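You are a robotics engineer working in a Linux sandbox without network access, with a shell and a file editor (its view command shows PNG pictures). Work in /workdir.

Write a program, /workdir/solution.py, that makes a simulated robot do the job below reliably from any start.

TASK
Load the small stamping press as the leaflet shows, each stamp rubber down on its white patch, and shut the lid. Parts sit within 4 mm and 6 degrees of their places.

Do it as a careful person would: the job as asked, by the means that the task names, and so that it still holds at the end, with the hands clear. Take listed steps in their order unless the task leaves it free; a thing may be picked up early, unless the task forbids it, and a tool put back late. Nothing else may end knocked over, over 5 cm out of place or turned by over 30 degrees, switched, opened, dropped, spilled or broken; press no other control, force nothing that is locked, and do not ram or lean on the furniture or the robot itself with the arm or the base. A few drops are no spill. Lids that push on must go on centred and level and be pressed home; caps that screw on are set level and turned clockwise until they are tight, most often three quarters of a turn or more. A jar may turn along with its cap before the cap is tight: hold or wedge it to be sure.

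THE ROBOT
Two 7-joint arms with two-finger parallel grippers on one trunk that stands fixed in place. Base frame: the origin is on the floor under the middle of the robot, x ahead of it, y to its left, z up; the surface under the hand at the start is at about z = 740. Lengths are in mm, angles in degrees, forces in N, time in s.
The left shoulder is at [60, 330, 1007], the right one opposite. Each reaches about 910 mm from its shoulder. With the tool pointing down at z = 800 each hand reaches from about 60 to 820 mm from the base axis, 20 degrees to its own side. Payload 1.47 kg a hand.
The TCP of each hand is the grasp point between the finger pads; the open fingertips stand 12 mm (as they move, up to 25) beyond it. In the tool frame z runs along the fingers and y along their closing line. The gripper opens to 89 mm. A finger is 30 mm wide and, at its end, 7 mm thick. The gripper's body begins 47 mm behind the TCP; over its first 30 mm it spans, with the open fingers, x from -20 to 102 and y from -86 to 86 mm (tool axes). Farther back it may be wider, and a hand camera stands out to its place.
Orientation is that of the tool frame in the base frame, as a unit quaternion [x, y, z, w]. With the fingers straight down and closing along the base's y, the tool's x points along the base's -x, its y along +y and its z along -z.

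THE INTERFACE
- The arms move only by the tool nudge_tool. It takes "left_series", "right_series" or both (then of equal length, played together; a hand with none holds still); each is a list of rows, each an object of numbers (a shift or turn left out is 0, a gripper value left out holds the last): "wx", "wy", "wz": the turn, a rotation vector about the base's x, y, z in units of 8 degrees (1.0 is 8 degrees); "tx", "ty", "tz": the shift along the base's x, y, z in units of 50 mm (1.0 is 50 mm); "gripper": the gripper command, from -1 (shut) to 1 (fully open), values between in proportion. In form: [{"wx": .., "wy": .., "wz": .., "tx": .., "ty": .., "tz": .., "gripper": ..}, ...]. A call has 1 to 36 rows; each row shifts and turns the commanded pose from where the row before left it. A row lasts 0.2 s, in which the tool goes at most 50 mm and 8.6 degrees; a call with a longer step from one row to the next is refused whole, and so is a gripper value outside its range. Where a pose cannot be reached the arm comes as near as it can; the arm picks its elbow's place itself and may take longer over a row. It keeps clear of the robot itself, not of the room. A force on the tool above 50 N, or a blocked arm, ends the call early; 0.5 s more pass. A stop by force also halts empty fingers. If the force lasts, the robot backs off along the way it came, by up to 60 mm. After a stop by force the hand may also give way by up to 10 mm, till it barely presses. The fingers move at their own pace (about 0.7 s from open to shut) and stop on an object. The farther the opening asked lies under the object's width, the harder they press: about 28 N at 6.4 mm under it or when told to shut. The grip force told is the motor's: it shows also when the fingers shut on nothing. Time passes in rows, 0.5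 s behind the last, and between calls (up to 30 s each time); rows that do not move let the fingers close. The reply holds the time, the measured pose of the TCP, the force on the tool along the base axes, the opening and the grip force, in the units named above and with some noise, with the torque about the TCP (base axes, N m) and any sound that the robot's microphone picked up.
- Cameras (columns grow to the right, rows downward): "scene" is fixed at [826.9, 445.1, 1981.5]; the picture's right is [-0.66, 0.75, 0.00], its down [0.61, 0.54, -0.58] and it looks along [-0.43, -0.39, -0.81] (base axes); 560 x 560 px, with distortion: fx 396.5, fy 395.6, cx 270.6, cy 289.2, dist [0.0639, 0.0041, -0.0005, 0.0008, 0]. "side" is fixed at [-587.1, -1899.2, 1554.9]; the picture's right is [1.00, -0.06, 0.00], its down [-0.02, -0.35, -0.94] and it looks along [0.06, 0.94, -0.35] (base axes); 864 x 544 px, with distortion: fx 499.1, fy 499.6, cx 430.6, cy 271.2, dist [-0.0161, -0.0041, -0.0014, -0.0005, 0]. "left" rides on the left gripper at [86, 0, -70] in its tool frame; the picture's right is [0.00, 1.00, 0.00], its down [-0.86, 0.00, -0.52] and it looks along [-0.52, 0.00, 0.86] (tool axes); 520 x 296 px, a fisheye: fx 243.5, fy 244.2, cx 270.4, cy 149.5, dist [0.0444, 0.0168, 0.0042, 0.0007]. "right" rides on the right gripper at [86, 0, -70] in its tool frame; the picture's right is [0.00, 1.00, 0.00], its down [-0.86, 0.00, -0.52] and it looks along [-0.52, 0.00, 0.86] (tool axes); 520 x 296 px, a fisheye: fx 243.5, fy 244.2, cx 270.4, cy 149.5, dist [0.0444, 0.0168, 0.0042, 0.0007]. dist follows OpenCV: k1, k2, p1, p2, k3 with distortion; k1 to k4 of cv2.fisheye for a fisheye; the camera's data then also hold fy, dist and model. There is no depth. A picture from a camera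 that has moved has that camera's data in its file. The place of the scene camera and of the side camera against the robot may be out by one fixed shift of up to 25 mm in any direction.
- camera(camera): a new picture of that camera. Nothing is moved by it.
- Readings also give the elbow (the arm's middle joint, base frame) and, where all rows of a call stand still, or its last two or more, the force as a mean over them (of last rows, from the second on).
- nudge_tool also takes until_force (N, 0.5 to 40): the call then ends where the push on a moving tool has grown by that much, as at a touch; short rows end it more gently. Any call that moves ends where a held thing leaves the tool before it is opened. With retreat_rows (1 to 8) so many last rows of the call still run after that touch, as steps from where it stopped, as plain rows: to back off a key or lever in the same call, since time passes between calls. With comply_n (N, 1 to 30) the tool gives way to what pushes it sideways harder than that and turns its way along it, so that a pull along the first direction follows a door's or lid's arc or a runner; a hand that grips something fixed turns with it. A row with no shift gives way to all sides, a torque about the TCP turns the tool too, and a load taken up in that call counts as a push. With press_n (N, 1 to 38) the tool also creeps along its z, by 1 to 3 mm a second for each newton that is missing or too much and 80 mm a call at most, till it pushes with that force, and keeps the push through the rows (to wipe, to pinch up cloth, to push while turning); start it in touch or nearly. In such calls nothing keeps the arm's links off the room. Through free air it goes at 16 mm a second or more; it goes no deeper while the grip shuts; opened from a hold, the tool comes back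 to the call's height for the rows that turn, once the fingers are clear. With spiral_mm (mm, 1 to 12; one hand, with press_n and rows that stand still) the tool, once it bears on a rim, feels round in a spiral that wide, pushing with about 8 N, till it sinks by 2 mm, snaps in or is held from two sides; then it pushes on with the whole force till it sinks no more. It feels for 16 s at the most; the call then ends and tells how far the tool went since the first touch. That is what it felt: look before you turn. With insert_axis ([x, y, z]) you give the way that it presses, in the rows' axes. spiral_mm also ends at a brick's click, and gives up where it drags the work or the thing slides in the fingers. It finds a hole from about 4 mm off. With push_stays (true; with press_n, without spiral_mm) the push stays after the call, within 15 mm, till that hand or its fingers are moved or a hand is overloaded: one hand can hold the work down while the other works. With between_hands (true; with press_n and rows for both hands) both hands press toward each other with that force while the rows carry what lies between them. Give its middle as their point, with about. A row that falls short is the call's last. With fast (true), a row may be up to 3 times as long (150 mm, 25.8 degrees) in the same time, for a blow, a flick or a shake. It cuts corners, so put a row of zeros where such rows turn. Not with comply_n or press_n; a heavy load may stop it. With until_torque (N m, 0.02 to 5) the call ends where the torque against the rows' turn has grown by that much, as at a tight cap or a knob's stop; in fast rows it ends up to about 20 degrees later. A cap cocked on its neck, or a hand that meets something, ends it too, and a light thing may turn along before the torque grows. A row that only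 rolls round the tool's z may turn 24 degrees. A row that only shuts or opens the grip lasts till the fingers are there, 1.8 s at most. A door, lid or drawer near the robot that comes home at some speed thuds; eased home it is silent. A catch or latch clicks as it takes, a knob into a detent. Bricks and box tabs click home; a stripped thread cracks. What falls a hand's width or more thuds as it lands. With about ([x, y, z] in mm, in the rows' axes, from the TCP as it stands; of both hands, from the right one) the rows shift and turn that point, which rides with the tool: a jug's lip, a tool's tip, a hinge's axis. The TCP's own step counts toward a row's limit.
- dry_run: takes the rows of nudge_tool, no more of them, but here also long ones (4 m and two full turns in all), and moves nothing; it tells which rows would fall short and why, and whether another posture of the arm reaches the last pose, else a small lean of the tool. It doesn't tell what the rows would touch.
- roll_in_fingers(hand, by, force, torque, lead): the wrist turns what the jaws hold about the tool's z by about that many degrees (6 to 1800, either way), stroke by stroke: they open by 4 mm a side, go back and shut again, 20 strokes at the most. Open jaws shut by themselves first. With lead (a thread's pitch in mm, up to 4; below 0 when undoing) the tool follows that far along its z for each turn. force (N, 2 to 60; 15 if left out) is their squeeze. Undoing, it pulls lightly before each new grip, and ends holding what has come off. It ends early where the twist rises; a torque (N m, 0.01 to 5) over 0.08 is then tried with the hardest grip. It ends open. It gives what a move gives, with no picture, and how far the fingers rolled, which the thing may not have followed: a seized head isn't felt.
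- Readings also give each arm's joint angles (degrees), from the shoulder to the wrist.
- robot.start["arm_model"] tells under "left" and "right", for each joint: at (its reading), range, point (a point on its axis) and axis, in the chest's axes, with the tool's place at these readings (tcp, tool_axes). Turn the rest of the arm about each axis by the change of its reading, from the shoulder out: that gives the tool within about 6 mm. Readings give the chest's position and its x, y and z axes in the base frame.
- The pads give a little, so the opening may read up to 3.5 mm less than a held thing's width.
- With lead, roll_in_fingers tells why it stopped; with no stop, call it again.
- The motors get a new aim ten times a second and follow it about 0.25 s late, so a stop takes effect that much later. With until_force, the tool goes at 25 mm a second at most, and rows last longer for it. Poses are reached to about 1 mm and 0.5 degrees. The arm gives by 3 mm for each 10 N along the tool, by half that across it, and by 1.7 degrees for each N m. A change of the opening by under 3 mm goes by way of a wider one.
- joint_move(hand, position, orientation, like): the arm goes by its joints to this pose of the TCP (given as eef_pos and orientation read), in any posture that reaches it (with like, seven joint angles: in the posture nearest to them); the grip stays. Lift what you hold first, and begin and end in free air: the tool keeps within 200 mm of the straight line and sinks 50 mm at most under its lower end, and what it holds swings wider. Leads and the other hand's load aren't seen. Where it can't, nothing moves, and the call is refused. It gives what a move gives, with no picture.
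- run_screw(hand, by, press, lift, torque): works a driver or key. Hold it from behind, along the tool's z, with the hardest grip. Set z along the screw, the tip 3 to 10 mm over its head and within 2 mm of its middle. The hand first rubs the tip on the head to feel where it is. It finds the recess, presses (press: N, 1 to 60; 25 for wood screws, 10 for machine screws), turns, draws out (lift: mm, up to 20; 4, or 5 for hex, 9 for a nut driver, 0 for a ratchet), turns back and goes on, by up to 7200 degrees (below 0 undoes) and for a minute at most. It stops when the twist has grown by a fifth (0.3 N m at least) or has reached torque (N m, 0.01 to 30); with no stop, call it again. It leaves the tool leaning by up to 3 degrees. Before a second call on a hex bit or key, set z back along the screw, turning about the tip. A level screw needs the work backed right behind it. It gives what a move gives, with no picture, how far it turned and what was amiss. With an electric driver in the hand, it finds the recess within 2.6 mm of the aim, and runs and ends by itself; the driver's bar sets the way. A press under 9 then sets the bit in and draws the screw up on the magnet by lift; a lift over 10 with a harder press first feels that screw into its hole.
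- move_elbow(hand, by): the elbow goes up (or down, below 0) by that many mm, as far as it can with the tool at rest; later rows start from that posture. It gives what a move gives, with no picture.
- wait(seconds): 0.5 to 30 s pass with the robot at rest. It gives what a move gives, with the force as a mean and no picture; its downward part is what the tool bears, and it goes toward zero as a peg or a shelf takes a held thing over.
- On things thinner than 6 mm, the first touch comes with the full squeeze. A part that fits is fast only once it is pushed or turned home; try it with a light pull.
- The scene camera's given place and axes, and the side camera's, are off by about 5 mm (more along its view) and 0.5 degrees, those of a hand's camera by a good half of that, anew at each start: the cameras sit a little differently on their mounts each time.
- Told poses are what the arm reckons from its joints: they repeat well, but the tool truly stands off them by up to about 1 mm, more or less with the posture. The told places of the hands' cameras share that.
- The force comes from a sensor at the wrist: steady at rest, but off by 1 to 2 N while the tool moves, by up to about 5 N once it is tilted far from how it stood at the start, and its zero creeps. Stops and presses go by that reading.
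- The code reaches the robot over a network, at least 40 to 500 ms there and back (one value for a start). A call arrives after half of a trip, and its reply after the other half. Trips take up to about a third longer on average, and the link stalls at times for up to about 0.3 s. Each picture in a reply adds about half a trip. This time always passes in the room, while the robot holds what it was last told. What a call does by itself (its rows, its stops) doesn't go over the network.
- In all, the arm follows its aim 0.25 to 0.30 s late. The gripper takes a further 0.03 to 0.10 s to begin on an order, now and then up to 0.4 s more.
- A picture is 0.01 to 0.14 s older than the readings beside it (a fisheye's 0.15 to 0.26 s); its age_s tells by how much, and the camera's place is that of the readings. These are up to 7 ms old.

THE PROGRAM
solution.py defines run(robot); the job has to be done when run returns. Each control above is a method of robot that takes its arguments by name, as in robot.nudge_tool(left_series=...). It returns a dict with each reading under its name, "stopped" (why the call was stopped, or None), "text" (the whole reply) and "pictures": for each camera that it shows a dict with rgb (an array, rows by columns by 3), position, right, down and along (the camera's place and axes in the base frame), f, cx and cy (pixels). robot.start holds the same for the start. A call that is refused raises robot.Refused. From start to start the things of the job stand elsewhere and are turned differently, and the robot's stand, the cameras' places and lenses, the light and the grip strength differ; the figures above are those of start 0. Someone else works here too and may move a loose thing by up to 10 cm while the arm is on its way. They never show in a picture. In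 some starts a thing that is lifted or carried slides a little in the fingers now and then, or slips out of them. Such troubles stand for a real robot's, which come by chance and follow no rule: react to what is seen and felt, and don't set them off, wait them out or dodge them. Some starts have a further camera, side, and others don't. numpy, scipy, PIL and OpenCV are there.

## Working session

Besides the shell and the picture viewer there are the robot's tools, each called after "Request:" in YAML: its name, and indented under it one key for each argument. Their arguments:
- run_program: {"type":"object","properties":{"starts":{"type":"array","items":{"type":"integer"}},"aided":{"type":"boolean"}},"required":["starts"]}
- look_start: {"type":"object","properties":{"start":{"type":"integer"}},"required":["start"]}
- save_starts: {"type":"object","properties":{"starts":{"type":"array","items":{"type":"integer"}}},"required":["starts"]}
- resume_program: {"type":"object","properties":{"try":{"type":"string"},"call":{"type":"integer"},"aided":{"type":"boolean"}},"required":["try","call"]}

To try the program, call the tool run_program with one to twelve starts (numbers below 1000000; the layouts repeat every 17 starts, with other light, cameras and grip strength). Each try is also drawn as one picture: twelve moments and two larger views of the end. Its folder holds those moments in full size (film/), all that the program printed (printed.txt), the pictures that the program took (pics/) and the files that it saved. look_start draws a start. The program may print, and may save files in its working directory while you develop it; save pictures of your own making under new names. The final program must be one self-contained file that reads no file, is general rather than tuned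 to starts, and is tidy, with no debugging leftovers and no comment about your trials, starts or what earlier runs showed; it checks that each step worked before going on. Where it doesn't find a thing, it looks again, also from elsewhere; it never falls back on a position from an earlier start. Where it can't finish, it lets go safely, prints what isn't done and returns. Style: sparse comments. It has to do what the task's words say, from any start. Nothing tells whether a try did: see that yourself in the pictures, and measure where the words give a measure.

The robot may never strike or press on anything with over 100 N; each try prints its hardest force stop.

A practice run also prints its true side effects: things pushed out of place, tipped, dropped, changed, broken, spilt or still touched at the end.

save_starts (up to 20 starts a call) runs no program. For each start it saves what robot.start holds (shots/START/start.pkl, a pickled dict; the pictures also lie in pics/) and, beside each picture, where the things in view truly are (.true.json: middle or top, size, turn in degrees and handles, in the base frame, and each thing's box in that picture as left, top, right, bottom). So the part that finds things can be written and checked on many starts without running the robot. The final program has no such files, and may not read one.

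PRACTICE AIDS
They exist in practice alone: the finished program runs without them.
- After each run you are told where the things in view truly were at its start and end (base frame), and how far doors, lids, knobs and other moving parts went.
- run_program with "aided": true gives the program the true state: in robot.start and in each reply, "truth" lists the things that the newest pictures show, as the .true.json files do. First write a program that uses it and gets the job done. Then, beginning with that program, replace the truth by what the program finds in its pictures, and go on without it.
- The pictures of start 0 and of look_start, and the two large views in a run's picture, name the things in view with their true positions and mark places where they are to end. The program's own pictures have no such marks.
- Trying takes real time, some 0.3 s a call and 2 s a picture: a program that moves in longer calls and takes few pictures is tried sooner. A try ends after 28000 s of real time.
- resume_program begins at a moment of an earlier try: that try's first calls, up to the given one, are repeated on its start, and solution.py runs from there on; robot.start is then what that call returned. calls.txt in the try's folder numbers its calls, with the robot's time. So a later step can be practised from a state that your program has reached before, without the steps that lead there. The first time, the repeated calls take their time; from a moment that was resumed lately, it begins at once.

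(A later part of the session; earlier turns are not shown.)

Request:
run_program:
  starts: [235,236,237,238,239,240,241,242,243,244,245,246]
  aided: true

```text
start 235: the program ran to its end; ended at 1221 s after 714 calls; force stops 0; side effects: none; picture: runs/059_start235/film.png
truly, at the start (base frame, mm): small stamping press middle [517.0, -57.0, 749.0], turned 106.0 degrees; daisy rubber stamp middle [695.0, 362.0, 752.0], turned 90.0 degrees; butterfly rubber stamp middle [695.0, 298.0, 752.0], turned 90.0 degrees; star rubber stamp middle [697.0, 234.0, 752.0], turned 90.0 degrees; leaf rubber stamp middle [628.0, 370.0, 752.0], turned 90.0 degrees; heart rubber stamp middle [628.0, 322.0, 752.0], turned 90.0 degrees; greeting rubber stamp middle [628.0, 248.0, 752.0], turned 90.0 degrees; teal magnet middle [432.0, 222.0, 744.0], turned 161.0 degrees; teal magnet middle [757.0, 315.0, 744.0], turned -126.0 degrees; teal magnet middle [552.0, 287.0, 752.0], turned -168.0 degrees; teal magnet middle [489.0, 284.0, 752.0], turned 50.0 degrees; lilac card panel middle [578.0, -277.0, 803.0], turned -90.0 degrees; magnetic grid sheet middle [578.0, -317.0, 820.0], turned -90.0 degrees; thick foam pad middle [578.0, -357.0, 820.0], turned 90.0 degrees; small press lid middle [464.0, 125.0, 760.0], turned to 178.0 degrees (shut 0.0, open 178.0); sheet holder middle [578.0, -317.0, 756.0], turned -90.0 degrees
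truly, at the end (base frame, mm): small stamping press middle [517.0, -57.0, 749.0], turned 107.0 degrees; daisy rubber stamp middle [505.0, -105.0, 754.0], turned -73.0 degrees; butterfly rubber stamp middle [479.0, -60.0, 754.0], turned -89.0 degrees; star rubber stamp middle [526.0, -44.0, 754.0], turned -73.0 degrees; leaf rubber stamp middle [565.0, -102.0, 754.0], turned -53.0 degrees; heart rubber stamp middle [557.0, -69.0, 754.0], turned -73.0 degrees; greeting rubber stamp middle [595.0, -54.0, 754.0], turned -73.0 degrees; teal magnet middle [565.0, 1.0, 753.0], turned -163.0 degrees; teal magnet middle [463.0, -122.0, 753.0], turned -73.0 degrees; teal magnet middle [478.0, -25.0, 753.0], turned -163.0 degrees; teal magnet middle [448.0, -70.0, 753.0], turned 107.0 degrees; lilac card panel middle [540.0, -72.0, 750.0], turned 107.0 degrees; magnetic grid sheet middle [518.0, -60.0, 749.0], turned 107.0 degrees; thick foam pad middle [517.0, -60.0, 746.0], turned 107.0 degrees; small press lid middle [518.0, -61.0, 761.0], turned to -0.2 degrees (shut 0.0, open 178.0); sheet holder middle [578.0, -317.0, 756.0], turned -90.0 degrees
truly, parts that move: small press lid turns from 0 (shut) to 178 (open) degrees: 178 at the start, -0.2 to 178 on the way, -0.2 at the end
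The press is loaded and shut.
fo1.1 gr0.4 li0.6 te1.8 te0.9 te1.2 te0.4 st0.5 bu0.4 da1.3 gr0.9 le1.0 he0.9 lid[-0.2] 122slid 399miss

start 236: the program ran to its end; ended at 1559 s after 876 calls; force stops 0; side effects: none; picture: runs/059_start236/film.png
truly, at the start (base frame, mm): small stamping press middle [562.0, -157.0, 749.0], turned 82.0 degrees; daisy rubber stamp middle [695.0, 262.0, 752.0], turned 90.0 degrees; butterfly rubber stamp middle [695.0, 198.0, 752.0], turned 90.0 degrees; star rubber stamp middle [696.0, 134.0, 752.0], turned 90.0 degrees; leaf rubber stamp middle [628.0, 270.0, 752.0], turned 90.0 degrees; heart rubber stamp middle [627.0, 222.0, 752.0], turned 90.0 degrees; greeting rubber stamp middle [628.0, 148.0, 752.0], turned 90.0 degrees; teal magnet middle [801.0, 213.0, 744.0], turned -4.0 degrees; teal magnet middle [538.0, 250.0, 752.0], turned -36.0 degrees; teal magnet middle [698.0, 320.0, 749.0], turned -60.0 degrees; teal magnet middle [467.0, 241.0, 746.0], turned -100.0 degrees; lilac card panel middle [596.0, -393.0, 803.0], turned -81.0 degrees; magnetic grid sheet middle [602.0, -433.0, 820.0], turned -81.0 degrees; thick foam pad middle [608.0, -472.0, 820.0], turned 99.0 degrees; stamp board middle [610.0, 200.0, 744.0], turned -90.0 degrees; small press lid middle [589.0, 31.0, 760.0], turned to 178.0 degrees (shut 0.0, open 178.0)
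truly, at the end (base frame, mm): small stamping press middle [562.0, -156.0, 749.0], turned 82.0 degrees; daisy rubber stamp middle [532.0, -195.0, 754.0], turned -98.0 degrees; butterfly rubber stamp middle [526.0, -144.0, 754.0], turned -114.0 degrees; star rubber stamp middle [576.0, -149.0, 754.0], turned -98.0 degrees; leaf rubber stamp middle [587.0, -216.0, 754.0], turned -79.0 degrees; heart rubber stamp middle [594.0, -184.0, 754.0], turned -99.0 degrees; greeting rubber stamp middle [634.0, -185.0, 754.0], turned -98.0 degrees; teal magnet middle [494.0, -140.0, 753.0], turned 82.0 degrees; teal magnet middle [629.0, -123.0, 753.0], turned -8.0 degrees; teal magnet middle [486.0, -195.0, 753.0], turned -98.0 degrees; teal magnet middle [543.0, -111.0, 753.0], turned 171.0 degrees; lilac card panel middle [576.0, -180.0, 750.0], turned 82.0 degrees; magnetic grid sheet middle [561.0, -159.0, 749.0], turned 82.0 degrees; thick foam pad middle [562.0, -160.0, 746.0], turned 81.0 degrees; small press lid middle [561.0, -161.0, 761.0], turned to -0.2 degrees (shut 0.0, open 178.0); sheet holder middle [602.0, -433.0, 756.0], turned -81.0 degrees
truly, parts that move: small press lid turns from 0 (shut) to 178 (open) degrees: 178 at the start, -0.2 to 178 on the way, -0.2 at the end
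The press is loaded and shut.
fo0.8 gr0.6 li0.5 te2.8 te2.3 te1.3 te2.4 st0.8 bu1.6 da0.8 gr1.9 le1.3 he1.7 lid[-0.2] 376slid 486lost 489miss

start 237: the program ran to its end; ended at 1244 s after 779 calls; force stops 0; side effects: none; picture: runs/059_start237/film.png
truly, at the start (base frame, mm): small stamping press middle [448.0, -65.0, 749.0], turned 74.0 degrees; daisy rubber stamp middle [695.0, 312.0, 752.0], turned 90.0 degrees; butterfly rubber stamp middle [695.0, 248.0, 752.0], turned 90.0 degrees; star rubber stamp middle [697.0, 184.0, 752.0], turned 90.0 degrees; leaf rubber stamp middle [628.0, 320.0, 752.0], turned 90.0 degrees; heart rubber stamp middle [628.0, 272.0, 752.0], turned 90.0 degrees; greeting rubber stamp middle [628.0, 198.0, 752.0], turned 90.0 degrees; teal magnet middle [594.0, 246.0, 752.0], turned -94.0 degrees; teal magnet middle [645.0, -36.0, 744.0], turned -112.0 degrees; teal magnet middle [540.0, 395.0, 744.0], turned -12.0 degrees; teal magnet middle [637.0, 136.0, 749.0], turned -156.0 degrees; lilac card panel middle [620.0, -346.0, 803.0], turned -95.0 degrees; magnetic grid sheet middle [616.0, -386.0, 820.0], turned -95.0 degrees; thick foam pad middle [613.0, -426.0, 820.0], turned 85.0 degrees; small press lid middle [499.0, 117.0, 760.0], turned to 178.0 degrees (shut 0.0, open 178.0); sheet holder middle [616.0, -386.0, 756.0], turned -95.0 degrees
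truly, at the end (base frame, mm): small stamping press middle [447.0, -65.0, 749.0], turned 75.0 degrees; daisy rubber stamp middle [412.0, -102.0, 754.0], turned -105.0 degrees; butterfly rubber stamp middle [413.0, -48.0, 754.0], turned -120.0 degrees; star rubber stamp middle [461.0, -60.0, 754.0], turned -106.0 degrees; leaf rubber stamp middle [465.0, -129.0, 754.0], turned -85.0 degrees; heart rubber stamp middle [473.0, -97.0, 754.0], turned -105.0 degrees; greeting rubber stamp middle [515.0, -105.0, 754.0], turned -105.0 degrees; teal magnet middle [367.0, -94.0, 753.0], turned -105.0 degrees; teal magnet middle [382.0, -40.0, 753.0], turned -105.0 degrees; teal magnet middle [431.0, -17.0, 753.0], turned -15.0 degrees; teal magnet middle [518.0, -42.0, 753.0], turned 165.0 degrees; lilac card panel middle [458.0, -91.0, 750.0], turned 75.0 degrees; magnetic grid sheet middle [445.0, -69.0, 749.0], turned 75.0 degrees; thick foam pad middle [446.0, -69.0, 746.0], turned 75.0 degrees; small press lid middle [445.0, -70.0, 761.0], turned to -0.2 degrees (shut 0.0, open 178.0); stamp board middle [610.0, 250.0, 744.0], turned -90.0 degrees
truly, parts that move: small press lid turns from 0 (shut) to 178 (open) degrees: 178 at the start, -0.2 to 178 on the way, -0.2 at the end
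The press is loaded and shut.
fo0.6 gr1.3 li1.0 te1.5 te0.4 te1.2 te1.0 st1.5 bu0.4 da1.5 gr1.8 le0.6 he2.0 lid[-0.2]

start 238: the program ran to its end; ended at 1200 s after 652 calls; force stops 0; side effects: none; picture: runs/059_start238/film.png
truly, at the start (base frame, mm): small stamping press middle [484.0, 15.0, 749.0], turned 122.0 degrees; daisy rubber stamp middle [695.0, 362.0, 752.0], turned 90.0 degrees; butterfly rubber stamp middle [695.0, 298.0, 752.0], turned 90.0 degrees; star rubber stamp middle [696.0, 234.0, 752.0], turned 90.0 degrees; leaf rubber stamp middle [628.0, 370.0, 752.0], turned 90.0 degrees; heart rubber stamp middle [627.0, 322.0, 752.0], turned 90.0 degrees; greeting rubber stamp middle [628.0, 248.0, 752.0], turned 90.0 degrees; teal magnet middle [599.0, 461.0, 744.0], turned -16.0 degrees; teal magnet middle [710.0, 146.0, 744.0], turned -157.0 degrees; teal magnet middle [531.0, 410.0, 751.0], turned 55.0 degrees; teal magnet middle [775.0, 287.0, 744.0], turned -21.0 degrees; lilac card panel middle [619.0, -277.0, 803.0], turned -98.0 degrees; magnetic grid sheet middle [613.0, -316.0, 820.0], turned -98.0 degrees; thick foam pad middle [608.0, -356.0, 820.0], turned 82.0 degrees; small press lid middle [384.0, 176.0, 760.0], turned to 178.0 degrees (shut 0.0, open 178.0); stamp board middle [610.0, 300.0, 744.0], turned -90.0 degrees
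truly, at the end (base frame, mm): small stamping press middle [484.0, 15.0, 749.0], turned 122.0 degrees; daisy rubber stamp middle [487.0, -34.0, 754.0], turned -58.0 degrees; butterfly rubber stamp middle [449.0, 3.0, 754.0], turned -73.0 degrees; star rubber stamp middle [490.0, 30.0, 754.0], turned -58.0 degrees; leaf rubber stamp middle [543.0, -14.0, 754.0], turned -37.0 degrees; heart rubber stamp middle [525.0, 15.0, 754.0], turned -58.0 degrees; greeting rubber stamp middle [558.0, 40.0, 754.0], turned -58.0 degrees; teal magnet middle [438.0, 37.0, 753.0], turned 32.0 degrees; teal magnet middle [450.0, -61.0, 753.0], turned -58.0 degrees; teal magnet middle [515.0, 84.0, 753.0], turned -148.0 degrees; teal magnet middle [421.0, -14.0, 753.0], turned -58.0 degrees; lilac card panel middle [511.0, 7.0, 750.0], turned 122.0 degrees; magnetic grid sheet middle [485.0, 12.0, 749.0], turned 122.0 degrees; thick foam pad middle [486.0, 12.0, 746.0], turned 122.0 degrees; small press lid middle [487.0, 11.0, 761.0], turned to -0.2 degrees (shut 0.0, open 178.0); stamp board middle [610.0, 300.0, 744.0], turned -90.0 degrees
truly, parts that move: small press lid turns from 0 (shut) to 178 (open) degrees: 178 at the start, -0.2 to 178 on the way, -0.2 at the end
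The press is loaded and shut.
fo0.1 gr0.9 li0.6 te1.6 te1.8 te1.7 te0.4 st0.6 bu1.5 da0.8 gr1.0 le0.8 he0.6 lid[-0.2] 619miss

start 239: the program ran to its end; ended at 988 s after 649 calls; force stops 0; side effects: none; picture: runs/059_start239/film.png
truly, at the start (base frame, mm): small stamping press middle [651.0, 10.0, 749.0], turned 151.0 degrees; daisy rubber stamp middle [745.0, 362.0, 752.0], turned 90.0 degrees; butterfly rubber stamp middle [745.0, 298.0, 752.0], turned 90.0 degrees; star rubber stamp middle [746.0, 234.0, 752.0], turned 90.0 degrees; leaf rubber stamp middle [678.0, 370.0, 752.0], turned 90.0 degrees; heart rubber stamp middle [677.0, 322.0, 752.0], turned 90.0 degrees; greeting rubber stamp middle [678.0, 248.0, 752.0], turned 90.0 degrees; teal magnet middle [695.0, 438.0, 744.0], turned -176.0 degrees; teal magnet middle [804.0, 289.0, 744.0], turned 93.0 degrees; teal magnet middle [511.0, 318.0, 744.0], turned 170.0 degrees; teal magnet middle [562.0, 440.0, 744.0], turned -29.0 degrees; lilac card panel middle [636.0, -300.0, 803.0], turned -86.0 degrees; magnetic grid sheet middle [639.0, -340.0, 820.0], turned -86.0 degrees; thick foam pad middle [642.0, -380.0, 820.0], turned 94.0 degrees; small press lid middle [486.0, 103.0, 760.0], turned to 178.0 degrees (shut 0.0, open 178.0); stamp board middle [660.0, 300.0, 744.0], turned -90.0 degrees
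truly, at the end (base frame, mm): small stamping press middle [652.0, 10.0, 749.0], turned 150.0 degrees; daisy rubber stamp middle [676.0, -32.0, 754.0], turned -30.0 degrees; butterfly rubber stamp middle [626.0, -19.0, 754.0], turned -45.0 degrees; star rubber stamp middle [649.0, 27.0, 754.0], turned -30.0 degrees; leaf rubber stamp middle [717.0, 14.0, 754.0], turned -9.0 degrees; heart rubber stamp middle [688.0, 29.0, 754.0], turned -29.0 degrees; greeting rubber stamp middle [705.0, 67.0, 754.0], turned -30.0 degrees; teal magnet middle [611.0, -46.0, 753.0], turned 151.0 degrees; teal magnet middle [646.0, 85.0, 753.0], turned 60.0 degrees; teal magnet middle [657.0, -73.0, 753.0], turned 150.0 degrees; teal magnet middle [601.0, 6.0, 753.0], turned -120.0 degrees; lilac card panel middle [679.0, 15.0, 750.0], turned 150.0 degrees; magnetic grid sheet middle [654.0, 9.0, 749.0], turned 150.0 degrees; thick foam pad middle [655.0, 8.0, 746.0], turned 150.0 degrees; small press lid middle [656.0, 8.0, 761.0], turned to -0.2 degrees (shut 0.0, open 178.0); press leaflet middle [905.0, 15.0, 873.0], turned -90.0 degrees
truly, parts that move: small press lid turns from 0 (shut) to 178 (open) degrees: 178 at the start, -0.2 to 178 on the way, -0.2 at the end
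The press is loaded and shut.
fo0.2 gr1.3 li0.7 te1.7 te0.3 te2.1 te1.7 st1.4 bu0.9 da1.5 gr2.0 le3.3 he0.8 lid[-0.2]

start 240: the program ran to its end; ended at 1287 s after 713 calls; force stops 0; side effects: none; picture: runs/059_start240/film.png
truly, at the start (base frame, mm): small stamping press middle [616.0, -41.0, 749.0], turned 89.0 degrees; daisy rubber stamp middle [695.0, 362.0, 752.0], turned 90.0 degrees; butterfly rubber stamp middle [695.0, 298.0, 752.0], turned 90.0 degrees; star rubber stamp middle [696.0, 234.0, 752.0], turned 90.0 degrees; leaf rubber stamp middle [628.0, 370.0, 752.0], turned 90.0 degrees; heart rubber stamp middle [627.0, 322.0, 752.0], turned 90.0 degrees; greeting rubber stamp middle [628.0, 248.0, 752.0], turned 90.0 degrees; teal magnet middle [712.0, 426.0, 744.0], turned -147.0 degrees; teal magnet middle [764.0, 394.0, 744.0], turned 95.0 degrees; teal magnet middle [779.0, 452.0, 744.0], turned -35.0 degrees; teal magnet middle [459.0, 56.0, 744.0], turned 54.0 degrees; lilac card panel middle [601.0, -278.0, 803.0], turned -108.0 degrees; magnetic grid sheet middle [589.0, -317.0, 820.0], turned -108.0 degrees; thick foam pad middle [577.0, -355.0, 820.0], turned 72.0 degrees; stamp board middle [610.0, 300.0, 744.0], turned -90.0 degrees; small press lid middle [619.0, 148.0, 760.0], turned to 178.0 degrees (shut 0.0, open 178.0)
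truly, at the end (base frame, mm): small stamping press middle [615.0, -42.0, 749.0], turned 89.0 degrees; daisy rubber stamp middle [590.0, -85.0, 754.0], turned -90.0 degrees; butterfly rubber stamp middle [578.0, -33.0, 754.0], turned -105.0 degrees; star rubber stamp middle [628.0, -32.0, 754.0], turned -89.0 degrees; leaf rubber stamp middle [649.0, -99.0, 754.0], turned -70.0 degrees; heart rubber stamp middle [650.0, -64.0, 754.0], turned -90.0 degrees; greeting rubber stamp middle [691.0, -62.0, 754.0], turned -90.0 degrees; teal magnet middle [546.0, -88.0, 753.0], turned -90.0 degrees; teal magnet middle [546.0, -34.0, 753.0], turned 90.0 degrees; teal magnet middle [588.0, 0.0, 753.0], turned 0.0 degrees; teal magnet middle [678.0, 0.0, 753.0], turned 0.0 degrees; lilac card panel middle [633.0, -63.0, 750.0], turned 89.0 degrees; magnetic grid sheet middle [614.0, -45.0, 749.0], turned 89.0 degrees; thick foam pad middle [614.0, -45.0, 746.0], turned 89.0 degrees; small press lid middle [615.0, -46.0, 761.0], turned to -0.2 degrees (shut 0.0, open 178.0); press leaflet middle [850.0, 46.0, 873.0], turned -90.0 degrees
truly, parts that move: small press lid turns from 0 (shut) to 178 (open) degrees: 178 at the start, -0.2 to 178 on the way, -0.2 at the end
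The press is loaded and shut.
fo1.1 gr1.1 li0.5 te1.4 te0.5 te0.5 te0.7 st0.4 bu1.1 da0.6 gr0.7 le0.4 he0.9 lid[-0.2] 425miss

start 241: the program ran to its end; ended at 1155 s after 657 calls; force stops 0; side effects: none; picture: runs/059_start241/film.png
truly, at the start (base frame, mm): small stamping press middle [501.0, -25.0, 749.0], turned 129.0 degrees; daisy rubber stamp middle [695.0, 362.0, 752.0], turned 90.0 degrees; butterfly rubber stamp middle [695.0, 298.0, 752.0], turned 90.0 degrees; star rubber stamp middle [696.0, 234.0, 752.0], turned 90.0 degrees; leaf rubber stamp middle [628.0, 370.0, 752.0], turned 90.0 degrees; heart rubber stamp middle [627.0, 322.0, 752.0], turned 90.0 degrees; greeting rubber stamp middle [628.0, 248.0, 752.0], turned 90.0 degrees; teal magnet middle [472.0, 434.0, 744.0], turned 150.0 degrees; teal magnet middle [580.0, 421.0, 744.0], turned -23.0 degrees; teal magnet middle [698.0, 107.0, 744.0], turned -117.0 degrees; teal magnet middle [438.0, 375.0, 744.0], turned -105.0 degrees; lilac card panel middle [581.0, -286.0, 803.0], turned -93.0 degrees; magnetic grid sheet middle [579.0, -326.0, 820.0], turned -93.0 degrees; thick foam pad middle [577.0, -366.0, 820.0], turned 87.0 degrees; small press lid middle [382.0, 122.0, 760.0], turned to 178.0 degrees (shut 0.0, open 178.0); sheet holder middle [579.0, -326.0, 756.0], turned -93.0 degrees
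truly, at the end (base frame, mm): small stamping press middle [501.0, -25.0, 749.0], turned 129.0 degrees; daisy rubber stamp middle [510.0, -74.0, 754.0], turned -50.0 degrees; butterfly rubber stamp middle [468.0, -42.0, 754.0], turned -66.0 degrees; star rubber stamp middle [505.0, -9.0, 754.0], turned -51.0 degrees; leaf rubber stamp middle [563.0, -46.0, 754.0], turned -31.0 degrees; heart rubber stamp middle [542.0, -20.0, 754.0], turned -50.0 degrees; greeting rubber stamp middle [573.0, 8.0, 754.0], turned -50.0 degrees; teal magnet middle [477.0, -105.0, 753.0], turned 129.0 degrees; teal magnet middle [454.0, -10.0, 753.0], turned 40.0 degrees; teal magnet middle [523.0, 46.0, 753.0], turned -141.0 degrees; teal magnet middle [443.0, -63.0, 753.0], turned -51.0 degrees; lilac card panel middle [529.0, -30.0, 750.0], turned 129.0 degrees; magnetic grid sheet middle [503.0, -28.0, 749.0], turned 129.0 degrees; thick foam pad middle [503.0, -28.0, 746.0], turned 129.0 degrees; small press lid middle [504.0, -29.0, 761.0], turned to -0.2 degrees (shut 0.0, open 178.0); sheet holder middle [579.0, -326.0, 756.0], turned -93.0 degrees
truly, parts that move: small press lid turns from 0 (shut) to 178 (open) degrees: 178 at the start, -0.2 to 178 on the way, -0.2 at the end
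The press is loaded and shut.
fo0.4 gr0.4 li0.6 te0.6 te0.5 te0.4 te1.2 st0.5 bu1.1 da0.7 gr0.7 le1.6 he0.8 lid[-0.2] 537miss 825miss

start 242: the program ran to its end; ended at 98 s after 66 calls; force stops 0; side effects: none; picture: runs/059_start242/film.png
truly, at the start (base frame, mm): small stamping press middle [579.0, -95.0, 749.0], turned 160.0 degrees; daisy rubber stamp middle [745.0, 262.0, 752.0], turned 90.0 degrees; butterfly rubber stamp middle [745.0, 198.0, 752.0], turned 90.0 degrees; star rubber stamp middle [746.0, 134.0, 752.0], turned 90.0 degrees; leaf rubber stamp middle [678.0, 270.0, 752.0], turned 90.0 degrees; heart rubber stamp middle [677.0, 222.0, 752.0], turned 90.0 degrees; greeting rubber stamp middle [678.0, 148.0, 752.0], turned 90.0 degrees; teal magnet middle [490.0, 216.0, 744.0], turned -36.0 degrees; teal magnet middle [818.0, 175.0, 744.0], turned -98.0 degrees; teal magnet middle [596.0, 347.0, 744.0], turned -79.0 degrees; teal magnet middle [520.0, 339.0, 744.0], turned -15.0 degrees; lilac card panel middle [698.0, -392.0, 803.0], turned -96.0 degrees; magnetic grid sheet middle [693.0, -432.0, 820.0], turned -96.0 degrees; thick foam pad middle [689.0, -472.0, 820.0], turned 84.0 degrees; small press lid middle [400.0, -31.0, 760.0], turned to 178.0 degrees (shut 0.0, open 178.0); stamp board middle [660.0, 200.0, 744.0], turned -90.0 degrees
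truly, at the end (base frame, mm): small stamping press middle [579.0, -95.0, 749.0], turned 160.0 degrees; daisy rubber stamp middle [745.0, 262.0, 752.0], turned 90.0 degrees; butterfly rubber stamp middle [745.0, 198.0, 752.0], turned 90.0 degrees; star rubber stamp middle [746.0, 134.0, 752.0], turned 90.0 degrees; leaf rubber stamp middle [678.0, 270.0, 752.0], turned 90.0 degrees; heart rubber stamp middle [677.0, 222.0, 752.0], turned 90.0 degrees; greeting rubber stamp middle [678.0, 148.0, 752.0], turned 90.0 degrees; teal magnet middle [490.0, 216.0, 744.0], turned -36.0 degrees; teal magnet middle [818.0, 175.0, 744.0], turned -98.0 degrees; teal magnet middle [596.0, 347.0, 744.0], turned -79.0 degrees; teal magnet middle [520.0, 339.0, 744.0], turned -15.0 degrees; lilac card panel middle [698.0, -392.0, 803.0], turned -96.0 degrees; magnetic grid sheet middle [693.0, -432.0, 820.0], turned -96.0 degrees; thick foam pad middle [689.0, -472.0, 820.0], turned 84.0 degrees; purple napkin middle [673.0, -635.0, 764.0], its own corners [[611.0, -567.0, 744.0], [608.0, -681.0, 744.0], [733.0, -676.0, 744.0], [696.0, -608.0, 788.0]], 30% lying open; sheet holder middle [693.0, -432.0, 756.0], turned -96.0 degrees
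truly, parts that move: small press lid turns from 0 (shut) to 178 (open) degrees: 178 at the start, 178 to 178 on the way, 178 at the end
Not done: foam pad, grid sheet, card, magnets, stamps, shutting the lid (the foam pad cannot be brought to the press).
fo397.6/y-76 gr360.6/y-76/t90 li324.5/y104/t90 te407.3/y-16 te377.7/y-16 te324.6/y74 te248.3/y74 st274.1/y110 bu374.9/y125 da417.0/y110 gr186.3/y110 le354.5/y90 he299.8/y110 lid[]

start 243: the program ran to its end; ended at 1227 s after 725 calls; force stops 0; side effects: none; picture: runs/059_start243/film.png
truly, at the start (base frame, mm): small stamping press middle [678.0, -73.0, 749.0], turned -90.0 degrees; daisy rubber stamp middle [745.0, 262.0, 752.0], turned 90.0 degrees; butterfly rubber stamp middle [745.0, 198.0, 752.0], turned 90.0 degrees; star rubber stamp middle [746.0, 134.0, 752.0], turned 90.0 degrees; leaf rubber stamp middle [678.0, 270.0, 752.0], turned 90.0 degrees; heart rubber stamp middle [677.0, 222.0, 752.0], turned 90.0 degrees; greeting rubber stamp middle [678.0, 148.0, 752.0], turned 90.0 degrees; teal magnet middle [707.0, 355.0, 744.0], turned -148.0 degrees; teal magnet middle [523.0, 306.0, 744.0], turned -122.0 degrees; teal magnet middle [800.0, 170.0, 746.0], turned -96.0 degrees; teal magnet middle [552.0, 90.0, 751.0], turned 95.0 degrees; lilac card panel middle [639.0, -412.0, 803.0], turned -78.0 degrees; magnetic grid sheet middle [648.0, -451.0, 820.0], turned -78.0 degrees; thick foam pad middle [657.0, -490.0, 820.0], turned 102.0 degrees; stamp board middle [660.0, 200.0, 744.0], turned -90.0 degrees; small press lid middle [678.0, -262.0, 760.0], turned to 178.0 degrees (shut 0.0, open 178.0)
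truly, at the end (base frame, mm): small stamping press middle [677.0, -72.0, 749.0], turned -90.0 degrees; daisy rubber stamp middle [701.0, -30.0, 754.0], turned 90.0 degrees; butterfly rubber stamp middle [713.0, -80.0, 754.0], turned 75.0 degrees; star rubber stamp middle [664.0, -82.0, 754.0], turned 90.0 degrees; leaf rubber stamp middle [643.0, -15.0, 754.0], turned 110.0 degrees; heart rubber stamp middle [642.0, -50.0, 754.0], turned 90.0 degrees; greeting rubber stamp middle [600.0, -53.0, 754.0], turned 90.0 degrees; teal magnet middle [746.0, -24.0, 753.0], turned 90.0 degrees; teal magnet middle [746.0, -81.0, 753.0], turned 90.0 degrees; teal magnet middle [615.0, -114.0, 753.0], turned 0.0 degrees; teal magnet middle [703.0, -115.0, 753.0], turned 180.0 degrees; lilac card panel middle [659.0, -51.0, 750.0], turned -90.0 degrees; magnetic grid sheet middle [677.0, -69.0, 749.0], turned -90.0 degrees; thick foam pad middle [677.0, -69.0, 746.0], turned -90.0 degrees; small press lid middle [677.0, -68.0, 761.0], turned to -0.2 degrees (shut 0.0, open 178.0); press leaflet middle [905.0, -85.0, 873.0], turned -90.0 degrees
truly, parts that move: small press lid turns from 0 (shut) to 178 (open) degrees: 178 at the start, -0.2 to 178 on the way, -0.2 at the end
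The press is loaded and shut.
fo0.5 gr0.5 li0.5 te0.5 te1.6 te1.9 te1.1 st0.4 bu1.3 da1.4 gr0.8 le0.5 he0.8 lid[-0.2] 461miss

start 244: the program ran to its end; ended at 1051 s after 645 calls; force stops 0; side effects: none; picture: runs/059_start244/film.png
truly, at the start (base frame, mm): small stamping press middle [550.0, -2.0, 749.0], turned 92.0 degrees; daisy rubber stamp middle [745.0, 412.0, 752.0], turned 90.0 degrees; butterfly rubber stamp middle [745.0, 348.0, 752.0], turned 90.0 degrees; star rubber stamp middle [747.0, 284.0, 752.0], turned 90.0 degrees; leaf rubber stamp middle [678.0, 420.0, 752.0], turned 90.0 degrees; heart rubber stamp middle [678.0, 372.0, 752.0], turned 90.0 degrees; greeting rubber stamp middle [678.0, 298.0, 752.0], turned 90.0 degrees; teal magnet middle [619.0, 321.0, 752.0], turned -139.0 degrees; teal magnet middle [682.0, 517.0, 744.0], turned -50.0 degrees; teal magnet middle [581.0, 487.0, 744.0], turned 111.0 degrees; teal magnet middle [699.0, 99.0, 744.0], turned 105.0 degrees; lilac card panel middle [611.0, -245.0, 803.0], turned -67.0 degrees; magnetic grid sheet middle [626.0, -282.0, 820.0], turned -67.0 degrees; thick foam pad middle [642.0, -319.0, 820.0], turned 113.0 degrees; small press lid middle [544.0, 188.0, 760.0], turned to 178.0 degrees (shut 0.0, open 178.0); stamp board middle [660.0, 350.0, 744.0], turned -90.0 degrees
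truly, at the end (base frame, mm): small stamping press middle [550.0, -2.0, 749.0], turned 92.0 degrees; daisy rubber stamp middle [527.0, -45.0, 754.0], turned -87.0 degrees; butterfly rubber stamp middle [512.0, 6.0, 754.0], turned -103.0 degrees; star rubber stamp middle [562.0, 9.0, 754.0], turned -88.0 degrees; leaf rubber stamp middle [586.0, -56.0, 754.0], turned -67.0 degrees; heart rubber stamp middle [584.0, -23.0, 754.0], turned -88.0 degrees; greeting rubber stamp middle [626.0, -17.0, 754.0], turned -88.0 degrees; teal magnet middle [520.0, 39.0, 753.0], turned -178.0 degrees; teal magnet middle [610.0, 43.0, 753.0], turned 2.0 degrees; teal magnet middle [482.0, -51.0, 753.0], turned 93.0 degrees; teal magnet middle [480.0, 4.0, 753.0], turned 92.0 degrees; lilac card panel middle [568.0, -22.0, 750.0], turned 92.0 degrees; magnetic grid sheet middle [549.0, -6.0, 749.0], turned 92.0 degrees; thick foam pad middle [550.0, -6.0, 746.0], turned 92.0 degrees; small press lid middle [550.0, -7.0, 761.0], turned to -0.2 degrees (shut 0.0, open 178.0); sheet holder middle [626.0, -282.0, 756.0], turned -67.0 degrees
truly, parts that move: small press lid turns from 0 (shut) to 178 (open) degrees: 178 at the start, -0.2 to 178 on the way, -0.2 at the end
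The press is loaded and shut.
fo0.5 gr1.3 li1.2 te1.8 te1.7 te1.5 te1.5 st0.8 bu1.8 da1.4 gr1.5 le1.3 he1.3 lid[-0.2]

start 245: the program ran to its end; ended at 1128 s after 708 calls; force stops 0; side effects: none; picture: runs/059_start245/film.png
truly, at the start (base frame, mm): small stamping press middle [608.0, -35.0, 749.0], turned 171.0 degrees; daisy rubber stamp middle [695.0, 412.0, 752.0], turned 90.0 degrees; butterfly rubber stamp middle [695.0, 348.0, 752.0], turned 90.0 degrees; star rubber stamp middle [697.0, 284.0, 752.0], turned 90.0 degrees; leaf rubber stamp middle [628.0, 420.0, 752.0], turned 90.0 degrees; heart rubber stamp middle [628.0, 372.0, 752.0], turned 90.0 degrees; greeting rubber stamp middle [628.0, 298.0, 752.0], turned 90.0 degrees; teal magnet middle [525.0, 260.0, 752.0], turned -170.0 degrees; teal magnet middle [384.0, 363.0, 744.0], turned -1.0 degrees; teal magnet middle [450.0, 225.0, 744.0], turned 91.0 degrees; teal magnet middle [452.0, 85.0, 744.0], turned 56.0 degrees; lilac card panel middle [598.0, -253.0, 803.0], turned -77.0 degrees; magnetic grid sheet middle [606.0, -292.0, 820.0], turned -77.0 degrees; thick foam pad middle [615.0, -331.0, 820.0], turned 103.0 degrees; small press lid middle [421.0, -5.0, 760.0], turned to 178.0 degrees (shut 0.0, open 178.0); sheet holder middle [606.0, -292.0, 756.0], turned -77.0 degrees
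truly, at the end (base frame, mm): small stamping press middle [608.0, -36.0, 749.0], turned 172.0 degrees; daisy rubber stamp middle [648.0, -65.0, 754.0], turned -8.0 degrees; butterfly rubber stamp middle [595.0, -72.0, 754.0], turned -23.0 degrees; star rubber stamp middle [602.0, -22.0, 754.0], turned -8.0 degrees; leaf rubber stamp middle [669.0, -10.0, 754.0], turned 13.0 degrees; heart rubber stamp middle [635.0, -4.0, 754.0], turned -7.0 degrees; greeting rubber stamp middle [639.0, 36.0, 754.0], turned -8.0 degrees; teal magnet middle [643.0, -111.0, 753.0], turned 172.0 degrees; teal magnet middle [590.0, -103.0, 753.0], turned -8.0 degrees; teal magnet middle [563.0, -57.0, 753.0], turned 82.0 degrees; teal magnet middle [575.0, 31.0, 753.0], turned 82.0 degrees; lilac card panel middle [632.0, -21.0, 750.0], turned 172.0 degrees; magnetic grid sheet middle [612.0, -37.0, 749.0], turned 172.0 degrees; thick foam pad middle [612.0, -36.0, 746.0], turned 172.0 degrees; small press lid middle [613.0, -36.0, 761.0], turned to -0.2 degrees (shut 0.0, open 178.0); press leaflet middle [860.0, 78.0, 873.0], turned -89.0 degrees
truly, parts that move: small press lid turns from 0 (shut) to 178 (open) degrees: 178 at the start, -0.2 to 178 on the way, -0.2 at the end
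The press is loaded and shut.
fo0.7 gr0.8 li0.3 te2.8 te1.4 te0.4 te1.1 st2.0 bu0.4 da1.1 gr1.9 le0.4 he1.1 lid[-0.2]

start 246: the program ran to its end; ended at 1863 s after 1320 calls; force stops 0; side effects: none; picture: runs/059_start246/film.png
truly, at the start (base frame, mm): small stamping press middle [524.0, -30.0, 749.0], turned 114.0 degrees; daisy rubber stamp middle [695.0, 362.0, 752.0], turned 90.0 degrees; butterfly rubber stamp middle [695.0, 298.0, 752.0], turned 90.0 degrees; star rubber stamp middle [696.0, 234.0, 752.0], turned 90.0 degrees; leaf rubber stamp middle [628.0, 370.0, 752.0], turned 90.0 degrees; heart rubber stamp middle [627.0, 322.0, 752.0], turned 90.0 degrees; greeting rubber stamp middle [628.0, 248.0, 752.0], turned 90.0 degrees; teal magnet middle [761.0, 440.0, 744.0], turned 138.0 degrees; teal magnet middle [723.0, 46.0, 744.0], turned -56.0 degrees; teal magnet middle [721.0, 110.0, 744.0], turned 83.0 degrees; teal magnet middle [678.0, 143.0, 744.0], turned 109.0 degrees; lilac card panel middle [578.0, -309.0, 803.0], turned -95.0 degrees; magnetic grid sheet middle [574.0, -349.0, 820.0], turned -95.0 degrees; thick foam pad middle [570.0, -389.0, 820.0], turned 85.0 degrees; small press lid middle [446.0, 143.0, 760.0], turned to 178.0 degrees (shut 0.0, open 178.0); stamp board middle [610.0, 300.0, 744.0], turned -90.0 degrees
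truly, at the end (base frame, mm): small stamping press middle [525.0, -28.0, 749.0], turned 114.0 degrees; daisy rubber stamp middle [520.0, -85.0, 754.0], turned -72.0 degrees; butterfly rubber stamp middle [489.0, -36.0, 754.0], turned -82.0 degrees; star rubber stamp middle [533.0, -12.0, 754.0], turned -65.0 degrees; leaf rubber stamp middle [583.0, -73.0, 754.0], turned -49.0 degrees; heart rubber stamp middle [565.0, -38.0, 754.0], turned -65.0 degrees; greeting rubber stamp middle [601.0, -14.0, 754.0], turned -69.0 degrees; teal magnet middle [562.0, 39.0, 753.0], turned -155.0 degrees; teal magnet middle [455.0, -50.0, 753.0], turned -66.0 degrees; teal magnet middle [480.0, -98.0, 755.0], turned 115.0 degrees; teal magnet middle [487.0, -6.0, 754.0], turned 24.0 degrees; lilac card panel middle [547.0, -38.0, 750.0], turned 113.0 degrees; magnetic grid sheet middle [525.0, -31.0, 749.0], turned 114.0 degrees; thick foam pad middle [525.0, -31.0, 746.0], turned 114.0 degrees; small press lid middle [447.0, 145.0, 760.0], turned to 178.0 degrees (shut 0.0, open 178.0); sheet holder middle [574.0, -349.0, 756.0], turned -95.0 degrees
truly, parts that move: small press lid turns from 0 (shut) to 178 (open) degrees: 178 at the start, 178 to 178 on the way, 178 at the end
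Not done: stamps, shutting the lid (a magnet cannot be brought to its place).
fo1.4 gr1.4 li4.0 te2.4/t5 te4.0 te6.2 te5.3 st1.9 bu1.4 da7.5/y-6 gr1.9/y-3 le7.9/y-3 he3.4 lid[178.0] 1073lost 1078miss 1542lost 1548miss 1750miss 1810miss
```

```bash
cd /workdir && cat runs/059_start242/trace.txt | cut -c1-200 | tail; echo; cut -c1-230 runs/059_start246/trace.txt | awk '$1>330' | grep -v " track \| refit " | head -170
```

```text
78 track False 0.97 0.31 -0.01  r o88.7
78 tab 0.00 1.0 0.00  r o88.7
78 tab 178.0 0.00 0.00  r o88.7
82 track False 0.98 0.53 0.18  r o88.7
82 tab 0.00 1.0 0.00  r o88.7
82 tab 178.0 0.00 0.00  r o88.7
88 track False 0.95 0.58 -0.27  r o88.7
88 tab 0.00 1.0 0.00  r o88.7
88 tab 178.0 0.42 0.42  r o88.7
END fo397.6/y-76 gr360.6/y-76/t90 li324.5/y104/t90 te407.3/y-16 te377.7/y-16 te324.6/y74 te248.3/y74 st274.1/y110 bu374.9/y125 da417.0/y110 gr186.3/y110 le354.5/y90 he299.8/y110 lid[]

332 card [-17.8 -14.3  -0. ] 0.11  r o88.7
345 slide [-0.8 -9.8 -0. ] [-2.5 -1.8  5.7]  r o49.9 |lilac  [-17.6 -18.  750. ] y0 t0
350 card [-17.8 -17.7  -0. ] 0.13  r o88.7
350 known [('magne', 0.95, 717.0, 111.0), ('e sta', 0.92, 696.0, 236.0), ('e but', 0.93, 696.0, 300.0), ('e gre', 0.87, 628.0, 250.0), ('e hea', 0.93, 628.0, 325.0), ('magne', 0.94, 721.0, 50.0), ('magne', 0.93, 759.0, 438.0), ('m
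374 inspect a magnet [719.7 111.6 743. ] -96 [-0.  0.  1.] 1.0  r o88.7
391 down 0.42 12 21.0 0.00  l o21.5
393 held  l o11.9 |teal m hand[ 0.9  0.2 24.4] y0 t0
400 hover True  l o11.9 |teal m hand[ 0.7 -0.9 24.1] y-0 t0
407 landed [ 0.4 -0.3  0.2]  l o11.9
409 put [-0.9 -0.8 -0.3] [-1.2 -0.4  0.1]  l o11.9 |teal m hand[ 1.  -0.3 24.4] y-0 t0 |stall  hand[228.3 102.5 246.1] y66 t0
414 sits a magnet 2.8 0.45 0.00 -0.21 
419 inspect a magnet [ 481.6 -104.3  753. ] -66 [-0.  0.  1.] 1.0  l o17.1
419 sits a magnet 2.8 0.26 -0.29 -0.63 
426 inspect a magnet [ 481.5 -104.4  753.3] -66 [-0.  0.  1.] 1.0  l o17.1
440 down 0.61 12 21.0 0.00  l o21.2
443 held  l o11.9 |teal m hand[-0.3 -1.2 24.2] y-0 t0
445 hover True  l o11.9 |teal m hand[-0.1 -0.9 23.8] y0 t1 |lilac  hand[-26.8 -86.9  42.3] y-1 t11
454 landed [ 0.3 -0.3  0.5]  l o11.9
455 put [-0.9 -0.3 -0.4] [-1.1 -0.3  0.3]  l o11.9 |teal m hand[-0.2 -0.2 24.3] y-0 t0 |lilac  hand[-27.7 -88.1  27.5] y-0 t0
460 sits a magnet 2.1 0.13 0.00 -0.43 
466 inspect a magnet [722.8  45.3 742.5] -56 [0. 0. 1.] 1.0  l o17.1
481 down 1.2 12 21 1.2  l o21.2
483 held  l o11.9
489 hover True  l o11.9 |teal m hand[ 7.7  0.9 26.1] y0 t0
498 landed [ 1.1 -1.2  0.4]  l o11.9
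500 put [ 0.2 -0.1 -0.3] [ 1.  -1.   0.1]  l o11.9 |teal m hand[ 7.3  0.8 26.5] y0 t0 |lilac  hand[-19.6  87.6  37.2] y0 t0 |magnet hand[-4.2 69.4 34. ] y0 t0
504 sits a magnet 2.2 0.27 0.00 -0.23 
513 inspect a magnet [457.  -50.2 753.1] -66 [-0.  0.  1.] 1.0  l o16.8
513 sits a magnet 1.3 0.25 -0.18 -0.72 
521 inspect a magnet [678.4 142.8 742.5] -71 [-0.  0.  1.] 1.0  l o16.8
535 down 1.1 12 21 0.00  l o20.9
537 held  l o11.9
543 hover True  l o11.9 |teal m hand[ 0.9  0.3 24.3] y0 t0
552 landed [0.8 0.  0.3]  l o11.9
554 put [-0.1 -0.3 -0.1] [0.4 0.  0.1]  l o11.9 |teal m hand[ 1.3 -0.4 24.6] y-0 t0 |magnet hand[27.9 45.5 28.6] y90 t0
558 sits a magnet 2.2 0.24 0.00 -0.63  |teal m [ 46.6  27.9 753. ] y-90 t0
564 inspect a magnet [481.5  -1.9 752.9] -156 [ 0. -0.  1.] 1.0  l o17.1
564 sits a magnet 0.95 0.21 -0.39 -0.43 
572 inspect a magnet [760.7 438.8 742.7] -42 [ 0. -0.  1.] 0.97  l o17.1
590 down 0.77 12 21 0.00  l o21.2
592 held  l o11.9 |teal m hand[ 0.2 -0.4 23.8] y-0 t0
599 hover True  l o11.9 |teal m hand[ 0.9 -0.2 23.4] y1 t0
608 landed [ 0.5 -0.2  0.4]  l o11.9
609 put [ 0.5  0.9 -0.3] [ 0.8 -0.1  0.1]  l o11.9 |teal m hand[ 0.8 -0.9 24.4] y1 t0 |teal m hand[-133.    32.9   24.5] y90 t0 |teal m hand[-132.6   90.2   24.6] y90 t0
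614 sits a magnet 2.9 0.12 0.00 -1.1 
623 inspect a magnet [563.9  35.4 752.9] 25 [0. 0. 1.] 1.0  l o17.1
623 sits a magnet 2.0 0.73 -0.40 -1.2 
629 sits a magnet 0.81 0.15 0.00 0.19 
629 sits a magnet 1.2 0.55 -0.18 0.33 
629 sits a magnet 0.39 0.16 -0.39 -0.06 
629 sits a magnet 2.1 0.56 -0.40 -0.45 
632 card [-15.9 -17.8  -0. ] 0.30  r o88.7
640 inspect the star stamp [695.4 233.3 752.7] -90 [-0.  0.  1.] 1.0  l o88.7
655 down -1.9 29 38 0.00  l o38.0
657 held  l o28.7 |star r hand[ 0.9  2.2 21.2] y36 t179
664 hover True  l o28.7 |star r hand[-0.4  2.5 21.3] y37 t179
673 landed [ 0.4 -0.3  0.1]  l o28.7
673 put [-0.4 -0.2 -1.6] [ 0.4 -0.3  0.1]  l o28.7 |star r hand[-0.5  2.4 21.9] y37 t180
678 sits the star stamp 3.1 0.25 0.00 0 
684 inspect the star stamp [533.  -13.7 755.6] 114 [0. 0. 1.] 0.95  l o33.6
684 sits the star stamp 2.5 0.46 1.3 0 
691 inspect the butterfly stamp None  l o33.6
698 inspect the butterfly stamp [694.3 297.5 752.2] -90 [0. 0. 1.] 1.0  l o33.6
711 down -1.4 26 35 1.2  l o34.8
712 held  l o26.1 |butter hand[-4.9  0.6 23.4] y1 t179
720 hover True  l o26.1 |butter hand[-7.  -0.2 24.3] y1 t179
730 landed [ 1.1 -1.5 -0.1]  l o26.1
730 put [ 0.3 -0.  -1. ] [ 1.1 -1.5 -0.1]  l o26.1 |butter hand[-6.6 -0.5 23.7] y1 t178
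735 sits the butterfly stamp 2.3 0.60 0.00 0  |butter [ 12.2  36.6 754. ] y165 t180
742 inspect the butterfly stamp [487.4 -37.3 755.6] 99 [ 0. -0.  1.] 1.0  l o30.7
742 sits the butterfly stamp 1.9 0.20 1.3 0 
750 inspect the daisy stamp None  l o30.7
756 inspect the daisy stamp [694.3 361.5 752.5] -90 [-0.  0.  1.] 1.0  l o30.7
769 down -2.2 40 49 0.00  l o48.7
772 held  l o40.0
779 hover True  l o40.0 |daisy  hand[-0.2  0.5 20.2] y-89 t180
788 landed [ 0.4 -0.2  0.1]  l o40.0
788 put [-0.2 -0.2 -1.5] [ 0.4 -0.2  0.1]  l o40.0 |daisy  hand[-0.1  0.9 21.1] y-90 t180
793 sits the daisy stamp 1.6 0.72 0.00 0 
803 inspect the greeting stamp None  l o44.4
811 inspect the greeting stamp [628.3 248.  752.7] -90 [ 0. -0.  1.] 0.99  l o44.4
826 down -1.5 18 27 0.00  l o26.4
828 held  l o18.0
835 hover True  l o18.0 |greeti hand[-1.8 -0.8 22.4] y0 t180
845 landed [-0.1  0.2  0.4]  l o18.0
845 put [ 0.1 -0.3 -0.9] [-0.1  0.2  0.4]  l o18.0 |greeti hand[-1.8 -0.7 22.9] y0 t180
849 sits the greeting stamp 3.3 0.21 0.00 0 
855 inspect the greeting stamp [600.3 -15.  754.9] 114 [0. 0. 1.] 0.99  l o22.9
855 sits the greeting stamp 3.2 0.39 0.61 0 
861 inspect the greeting stamp [600.3 -15.3 755.4] 114 [-0.  0.  1.] 0.99  l o22.9
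874 down -1.9 18 27.0 0.00  l o27.3
876 held  l o18.0 |daisy  hand[25.4 99.8 23. ] y1 t180 |butter hand[-25.5 111.1  23. ] y-15 t180 |star r hand[-28.7  61.6  23.1] y1 t180 |greeti hand[-1.1 -0.6 22.2] y0 t180
878 hover True  l o18.0 |greeti hand[-0.2 -0.9 22.8] y1 t180
886 landed [-0.1 -0.3 -0.2]  l o18.0
886 put [ 0.3 -0.4 -0.9] [-0.1 -0.3 -0.2]  l o18.0 |greeti hand[-1.  -0.4 22.9] y1 t180
891 sits the greeting stamp 2.5 0.48 0.00 0 
898 inspect the greeting stamp [601.5 -16.  755.3] 114 [0. 0. 1.] 0.98  l o22.9
898 sits the greeting stamp 1.8 0.40 0.98 0 
906 inspect the leaf stamp None  l o22.9
912 inspect the leaf stamp [627.7 369.2 751.7] -90 [0. 0. 1.] 0.99  l o22.9
925 down -0.64 19 28 1.0  l o28.1
927 held  l o19.7 |leaf r hand[10.2 -1.1 21.6] y76 t179
934 hover True  l o19.7 |leaf r hand[ 8.3 -0.4 21.6] y76 t179
943 landed [-0.2 -0.2  0.2]  l o19.1
943 put [ 0.4  0.7 -1.3] [-0.2 -0.2  0.2]  l o19.1 |leaf r hand[ 8.6  0.4 21.5] y76 t179
948 sits the leaf stamp 2.5 0.31 0.00 0  |leaf r [-51.4 -34.7 754. ] y-160 t180
954 inspect the leaf stamp [578.3 -66.2 755.1] 134 [0. 0. 1.] 0.97  l o24.4
954 sits the leaf stamp 2.2 0.22 0.78 0 
961 inspect the heart stamp None  l o24.4
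967 inspect the heart stamp [626.9 321.5 752.2] -90 [0. 0. 1.] 1.0  l o24.4
979 down -1.2 25 34 0.00  l o34.5
981 held  l o24.9
988 hover True  l o24.9 |heart  hand[-0.6 -1.1 22.3] y1 t180
997 landed [-0.2 -0.5  0.4]  l o24.9
997 put [ 0.   0.6 -1.3] [-0.2 -0.5  0.4]  l o24.9 |heart  hand[-0.9 -0.5 22.4] y1 t179
1002 sits the heart stamp 3.3 0.96 0.00 0 
1008 inspect the heart stamp [564.4 -34.9 755.4] 115 [ 0. -0.  1.] 1.0  l o29.9
1008 sits the heart stamp 2.6 0.48 1.1 0 
1012 sits a magnet 1.2 0.24 -0.00 -0.56 
1012 sits a magnet 3.1 0.55 -0.18 -0.55 
1018 inspect a magnet [456.9 -50.2 753.7] -66 [-0.  0.  1.] 1.0  l o88.7
1018 sits a magnet 3.4 0.84 0.38 -0.95 
1018 sits a magnet 3.1 0.32 -0.39 -0.84 
1025 inspect a magnet [481.   -1.9 753. ] -156 [0. 0. 1.] 1.0  l o88.7
1025 sits a magnet 2.4 0.21 -0.32 -0.35 
1025 sits a magnet 2.9 0.55 -0.40 -0.14 
1034 inspect a magnet [563.9  35.2 753.2] 24 [0. 0. 1.] 1.0  l o88.7
1034 sits a magnet 3.4 0.67 -0.13 -0.88 
1034 sits the star stamp 3.4 0.54 1.3 0 
1042 inspect the star stamp [533.8 -13.5 756. ] 114 [ 0. -0.  1.] 0.96  l o88.7
1042 sits the star stamp 2.4 0.15 1.7 0 
1042 sits the butterfly stamp 1.9 0.39 1.3 0 
1042 sits the daisy stamp 1.9 0.97 0.00 0 
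1042 sits the greeting stamp 1.6 0.20 0.98 0 
1042 sits the leaf stamp 2.0 0.31 0.78 0 
1042 sits the heart stamp 2.8 0.40 1.1 0 
1048 inspect the heart stamp [564.5 -34.7 755.3] 115 [ 0. -0.  1.] 1.0  l o88.7
1048 sits the heart stamp 2.7 0.41 0.98 0 
1054 inspect a magnet [456.9 -50.2 753.6] -66 [-0.  0.  1.] 1.0  l o88.7
1069 down -0.49 40 49.0 2.0  l o48.7
1072 held  l o40.0 |butter hand[34.3  0.9 22.5] y75 t180
1073 lost stopped in row 3 (left hand): the force on the too  l o40.0 |daisy  [-40.6  24.  754. ] y-178 t180 |butter [ 11.3  34.8 754. ] y166 t180 |star r [ 15.8 -14.2 754. ] y-179 t180 |leaf r [-51.8 -35.6 754. ] y-159 t180 |hear
1078 miss a magnet slipped from the fingers 
1085 inspect a magnet [456.7 -49.4 753.8] -66 [-0.  0.  1.] 0.98  l o48.1
1101 down -0.88 40 49.0 2.0  l o49.3
1103 held  l o40.0 |teal m hand[-5.2 57.8 23.1] y90 t0
1106 hover True  l o40.0 |teal m hand[-1.6 -0.7 23. ] y89 t0
1114 landed [-0.4 -0.5  0.6]  l o40.0
1116 put [ 0.6 -0.3 -0.3] [-0.7 -0.5  0. ]  l o40.0 |leaf r hand[102.3  63.6  22.8] y-71 t180 |teal m hand[-1.3 -0.3 23.3] y89 t0
1120 sits a magnet 1.4 0.52 0.00 -0.46 
1129 inspect a magnet [563.4  34.5 754.2] 24 [0. 0. 1.] 1.0  l o44.7
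1142 down -0.37 12 21.0 0.00  l o20.9
1145 held  l o11.9
1147 hover True  l o11.9 |small  [  3.5   0.  749. ] y0 t0 |daisy  hand[ 90.6 -83.3  53.3] y-90 t180 |butter hand[101.1 -32.1  53.4] y74 t180 |star r hand[ 52.  -28.4  53.4] y-90 t180 |leaf r hand[ 31.2 -95.3  53.3] y-69 t180 |hea
1155 landed [-0.8 -0.4  0.4]  l o11.9
1157 put [0.1 0.1 0.6] [-1.  -0.4  0.1]  l o11.9 |daisy  hand[ 91.6 -84.   24.1] y90 t180 |butter hand[101.1 -31.8  24.2] y74 t180 |star r hand[ 52.4 -29.5  24.2] y90 t180 |leaf r hand[ 33.2 -96.2  24.1] y-70 t180 |greeti hand[ -9
1162 sits a magnet 5.0 0.96 0.00 0.13 
1167 inspect a magnet [565.3  34.2 753.5] 25 [0. 0. 1.] 1.0  l o17.1
1167 sits a magnet 4.7 1.7 0.16 1.4 
1173 inspect a magnet [564.9  33.9 753.5] 25 [0. 0. 1.] 1.0  l o17.1
1186 down 0.12 12 21.0 0.00  l o21.2
1188 held  l o11.9 |teal m hand[137.  -31.8  25.2] y89 t0 |lilac  hand[ 50.2 -61.4  28.4] y88 t0
1190 hover True  l o11.9 |teal m hand[-1.9  0.5 25.5] y-0 t0
1196 landed [-0.8 -0.6  0.4]  l o11.9
1198 put [-0.4 -0.   0.9] [-0.9 -0.1  0.2]  l o11.9 |greeti hand[-13.7 -59.5  24.7] y89 t180 |teal m hand[-1.6  0.1 25.6] y0 t0
1203 sits a magnet 1.9 0.64 0.00 0.69 
1209 sits a magnet 3.1 0.17 -0.00 -2.7 
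1214 inspect a magnet [ 477.  -104.   754.4] -66 [0. 0. 1.] 0.95  l o88.7
1214 sits a magnet 4.3 0.90 1.1 -3.8 
1214 sits a magnet 2.9 0.41 -0.32 -0.78 
```

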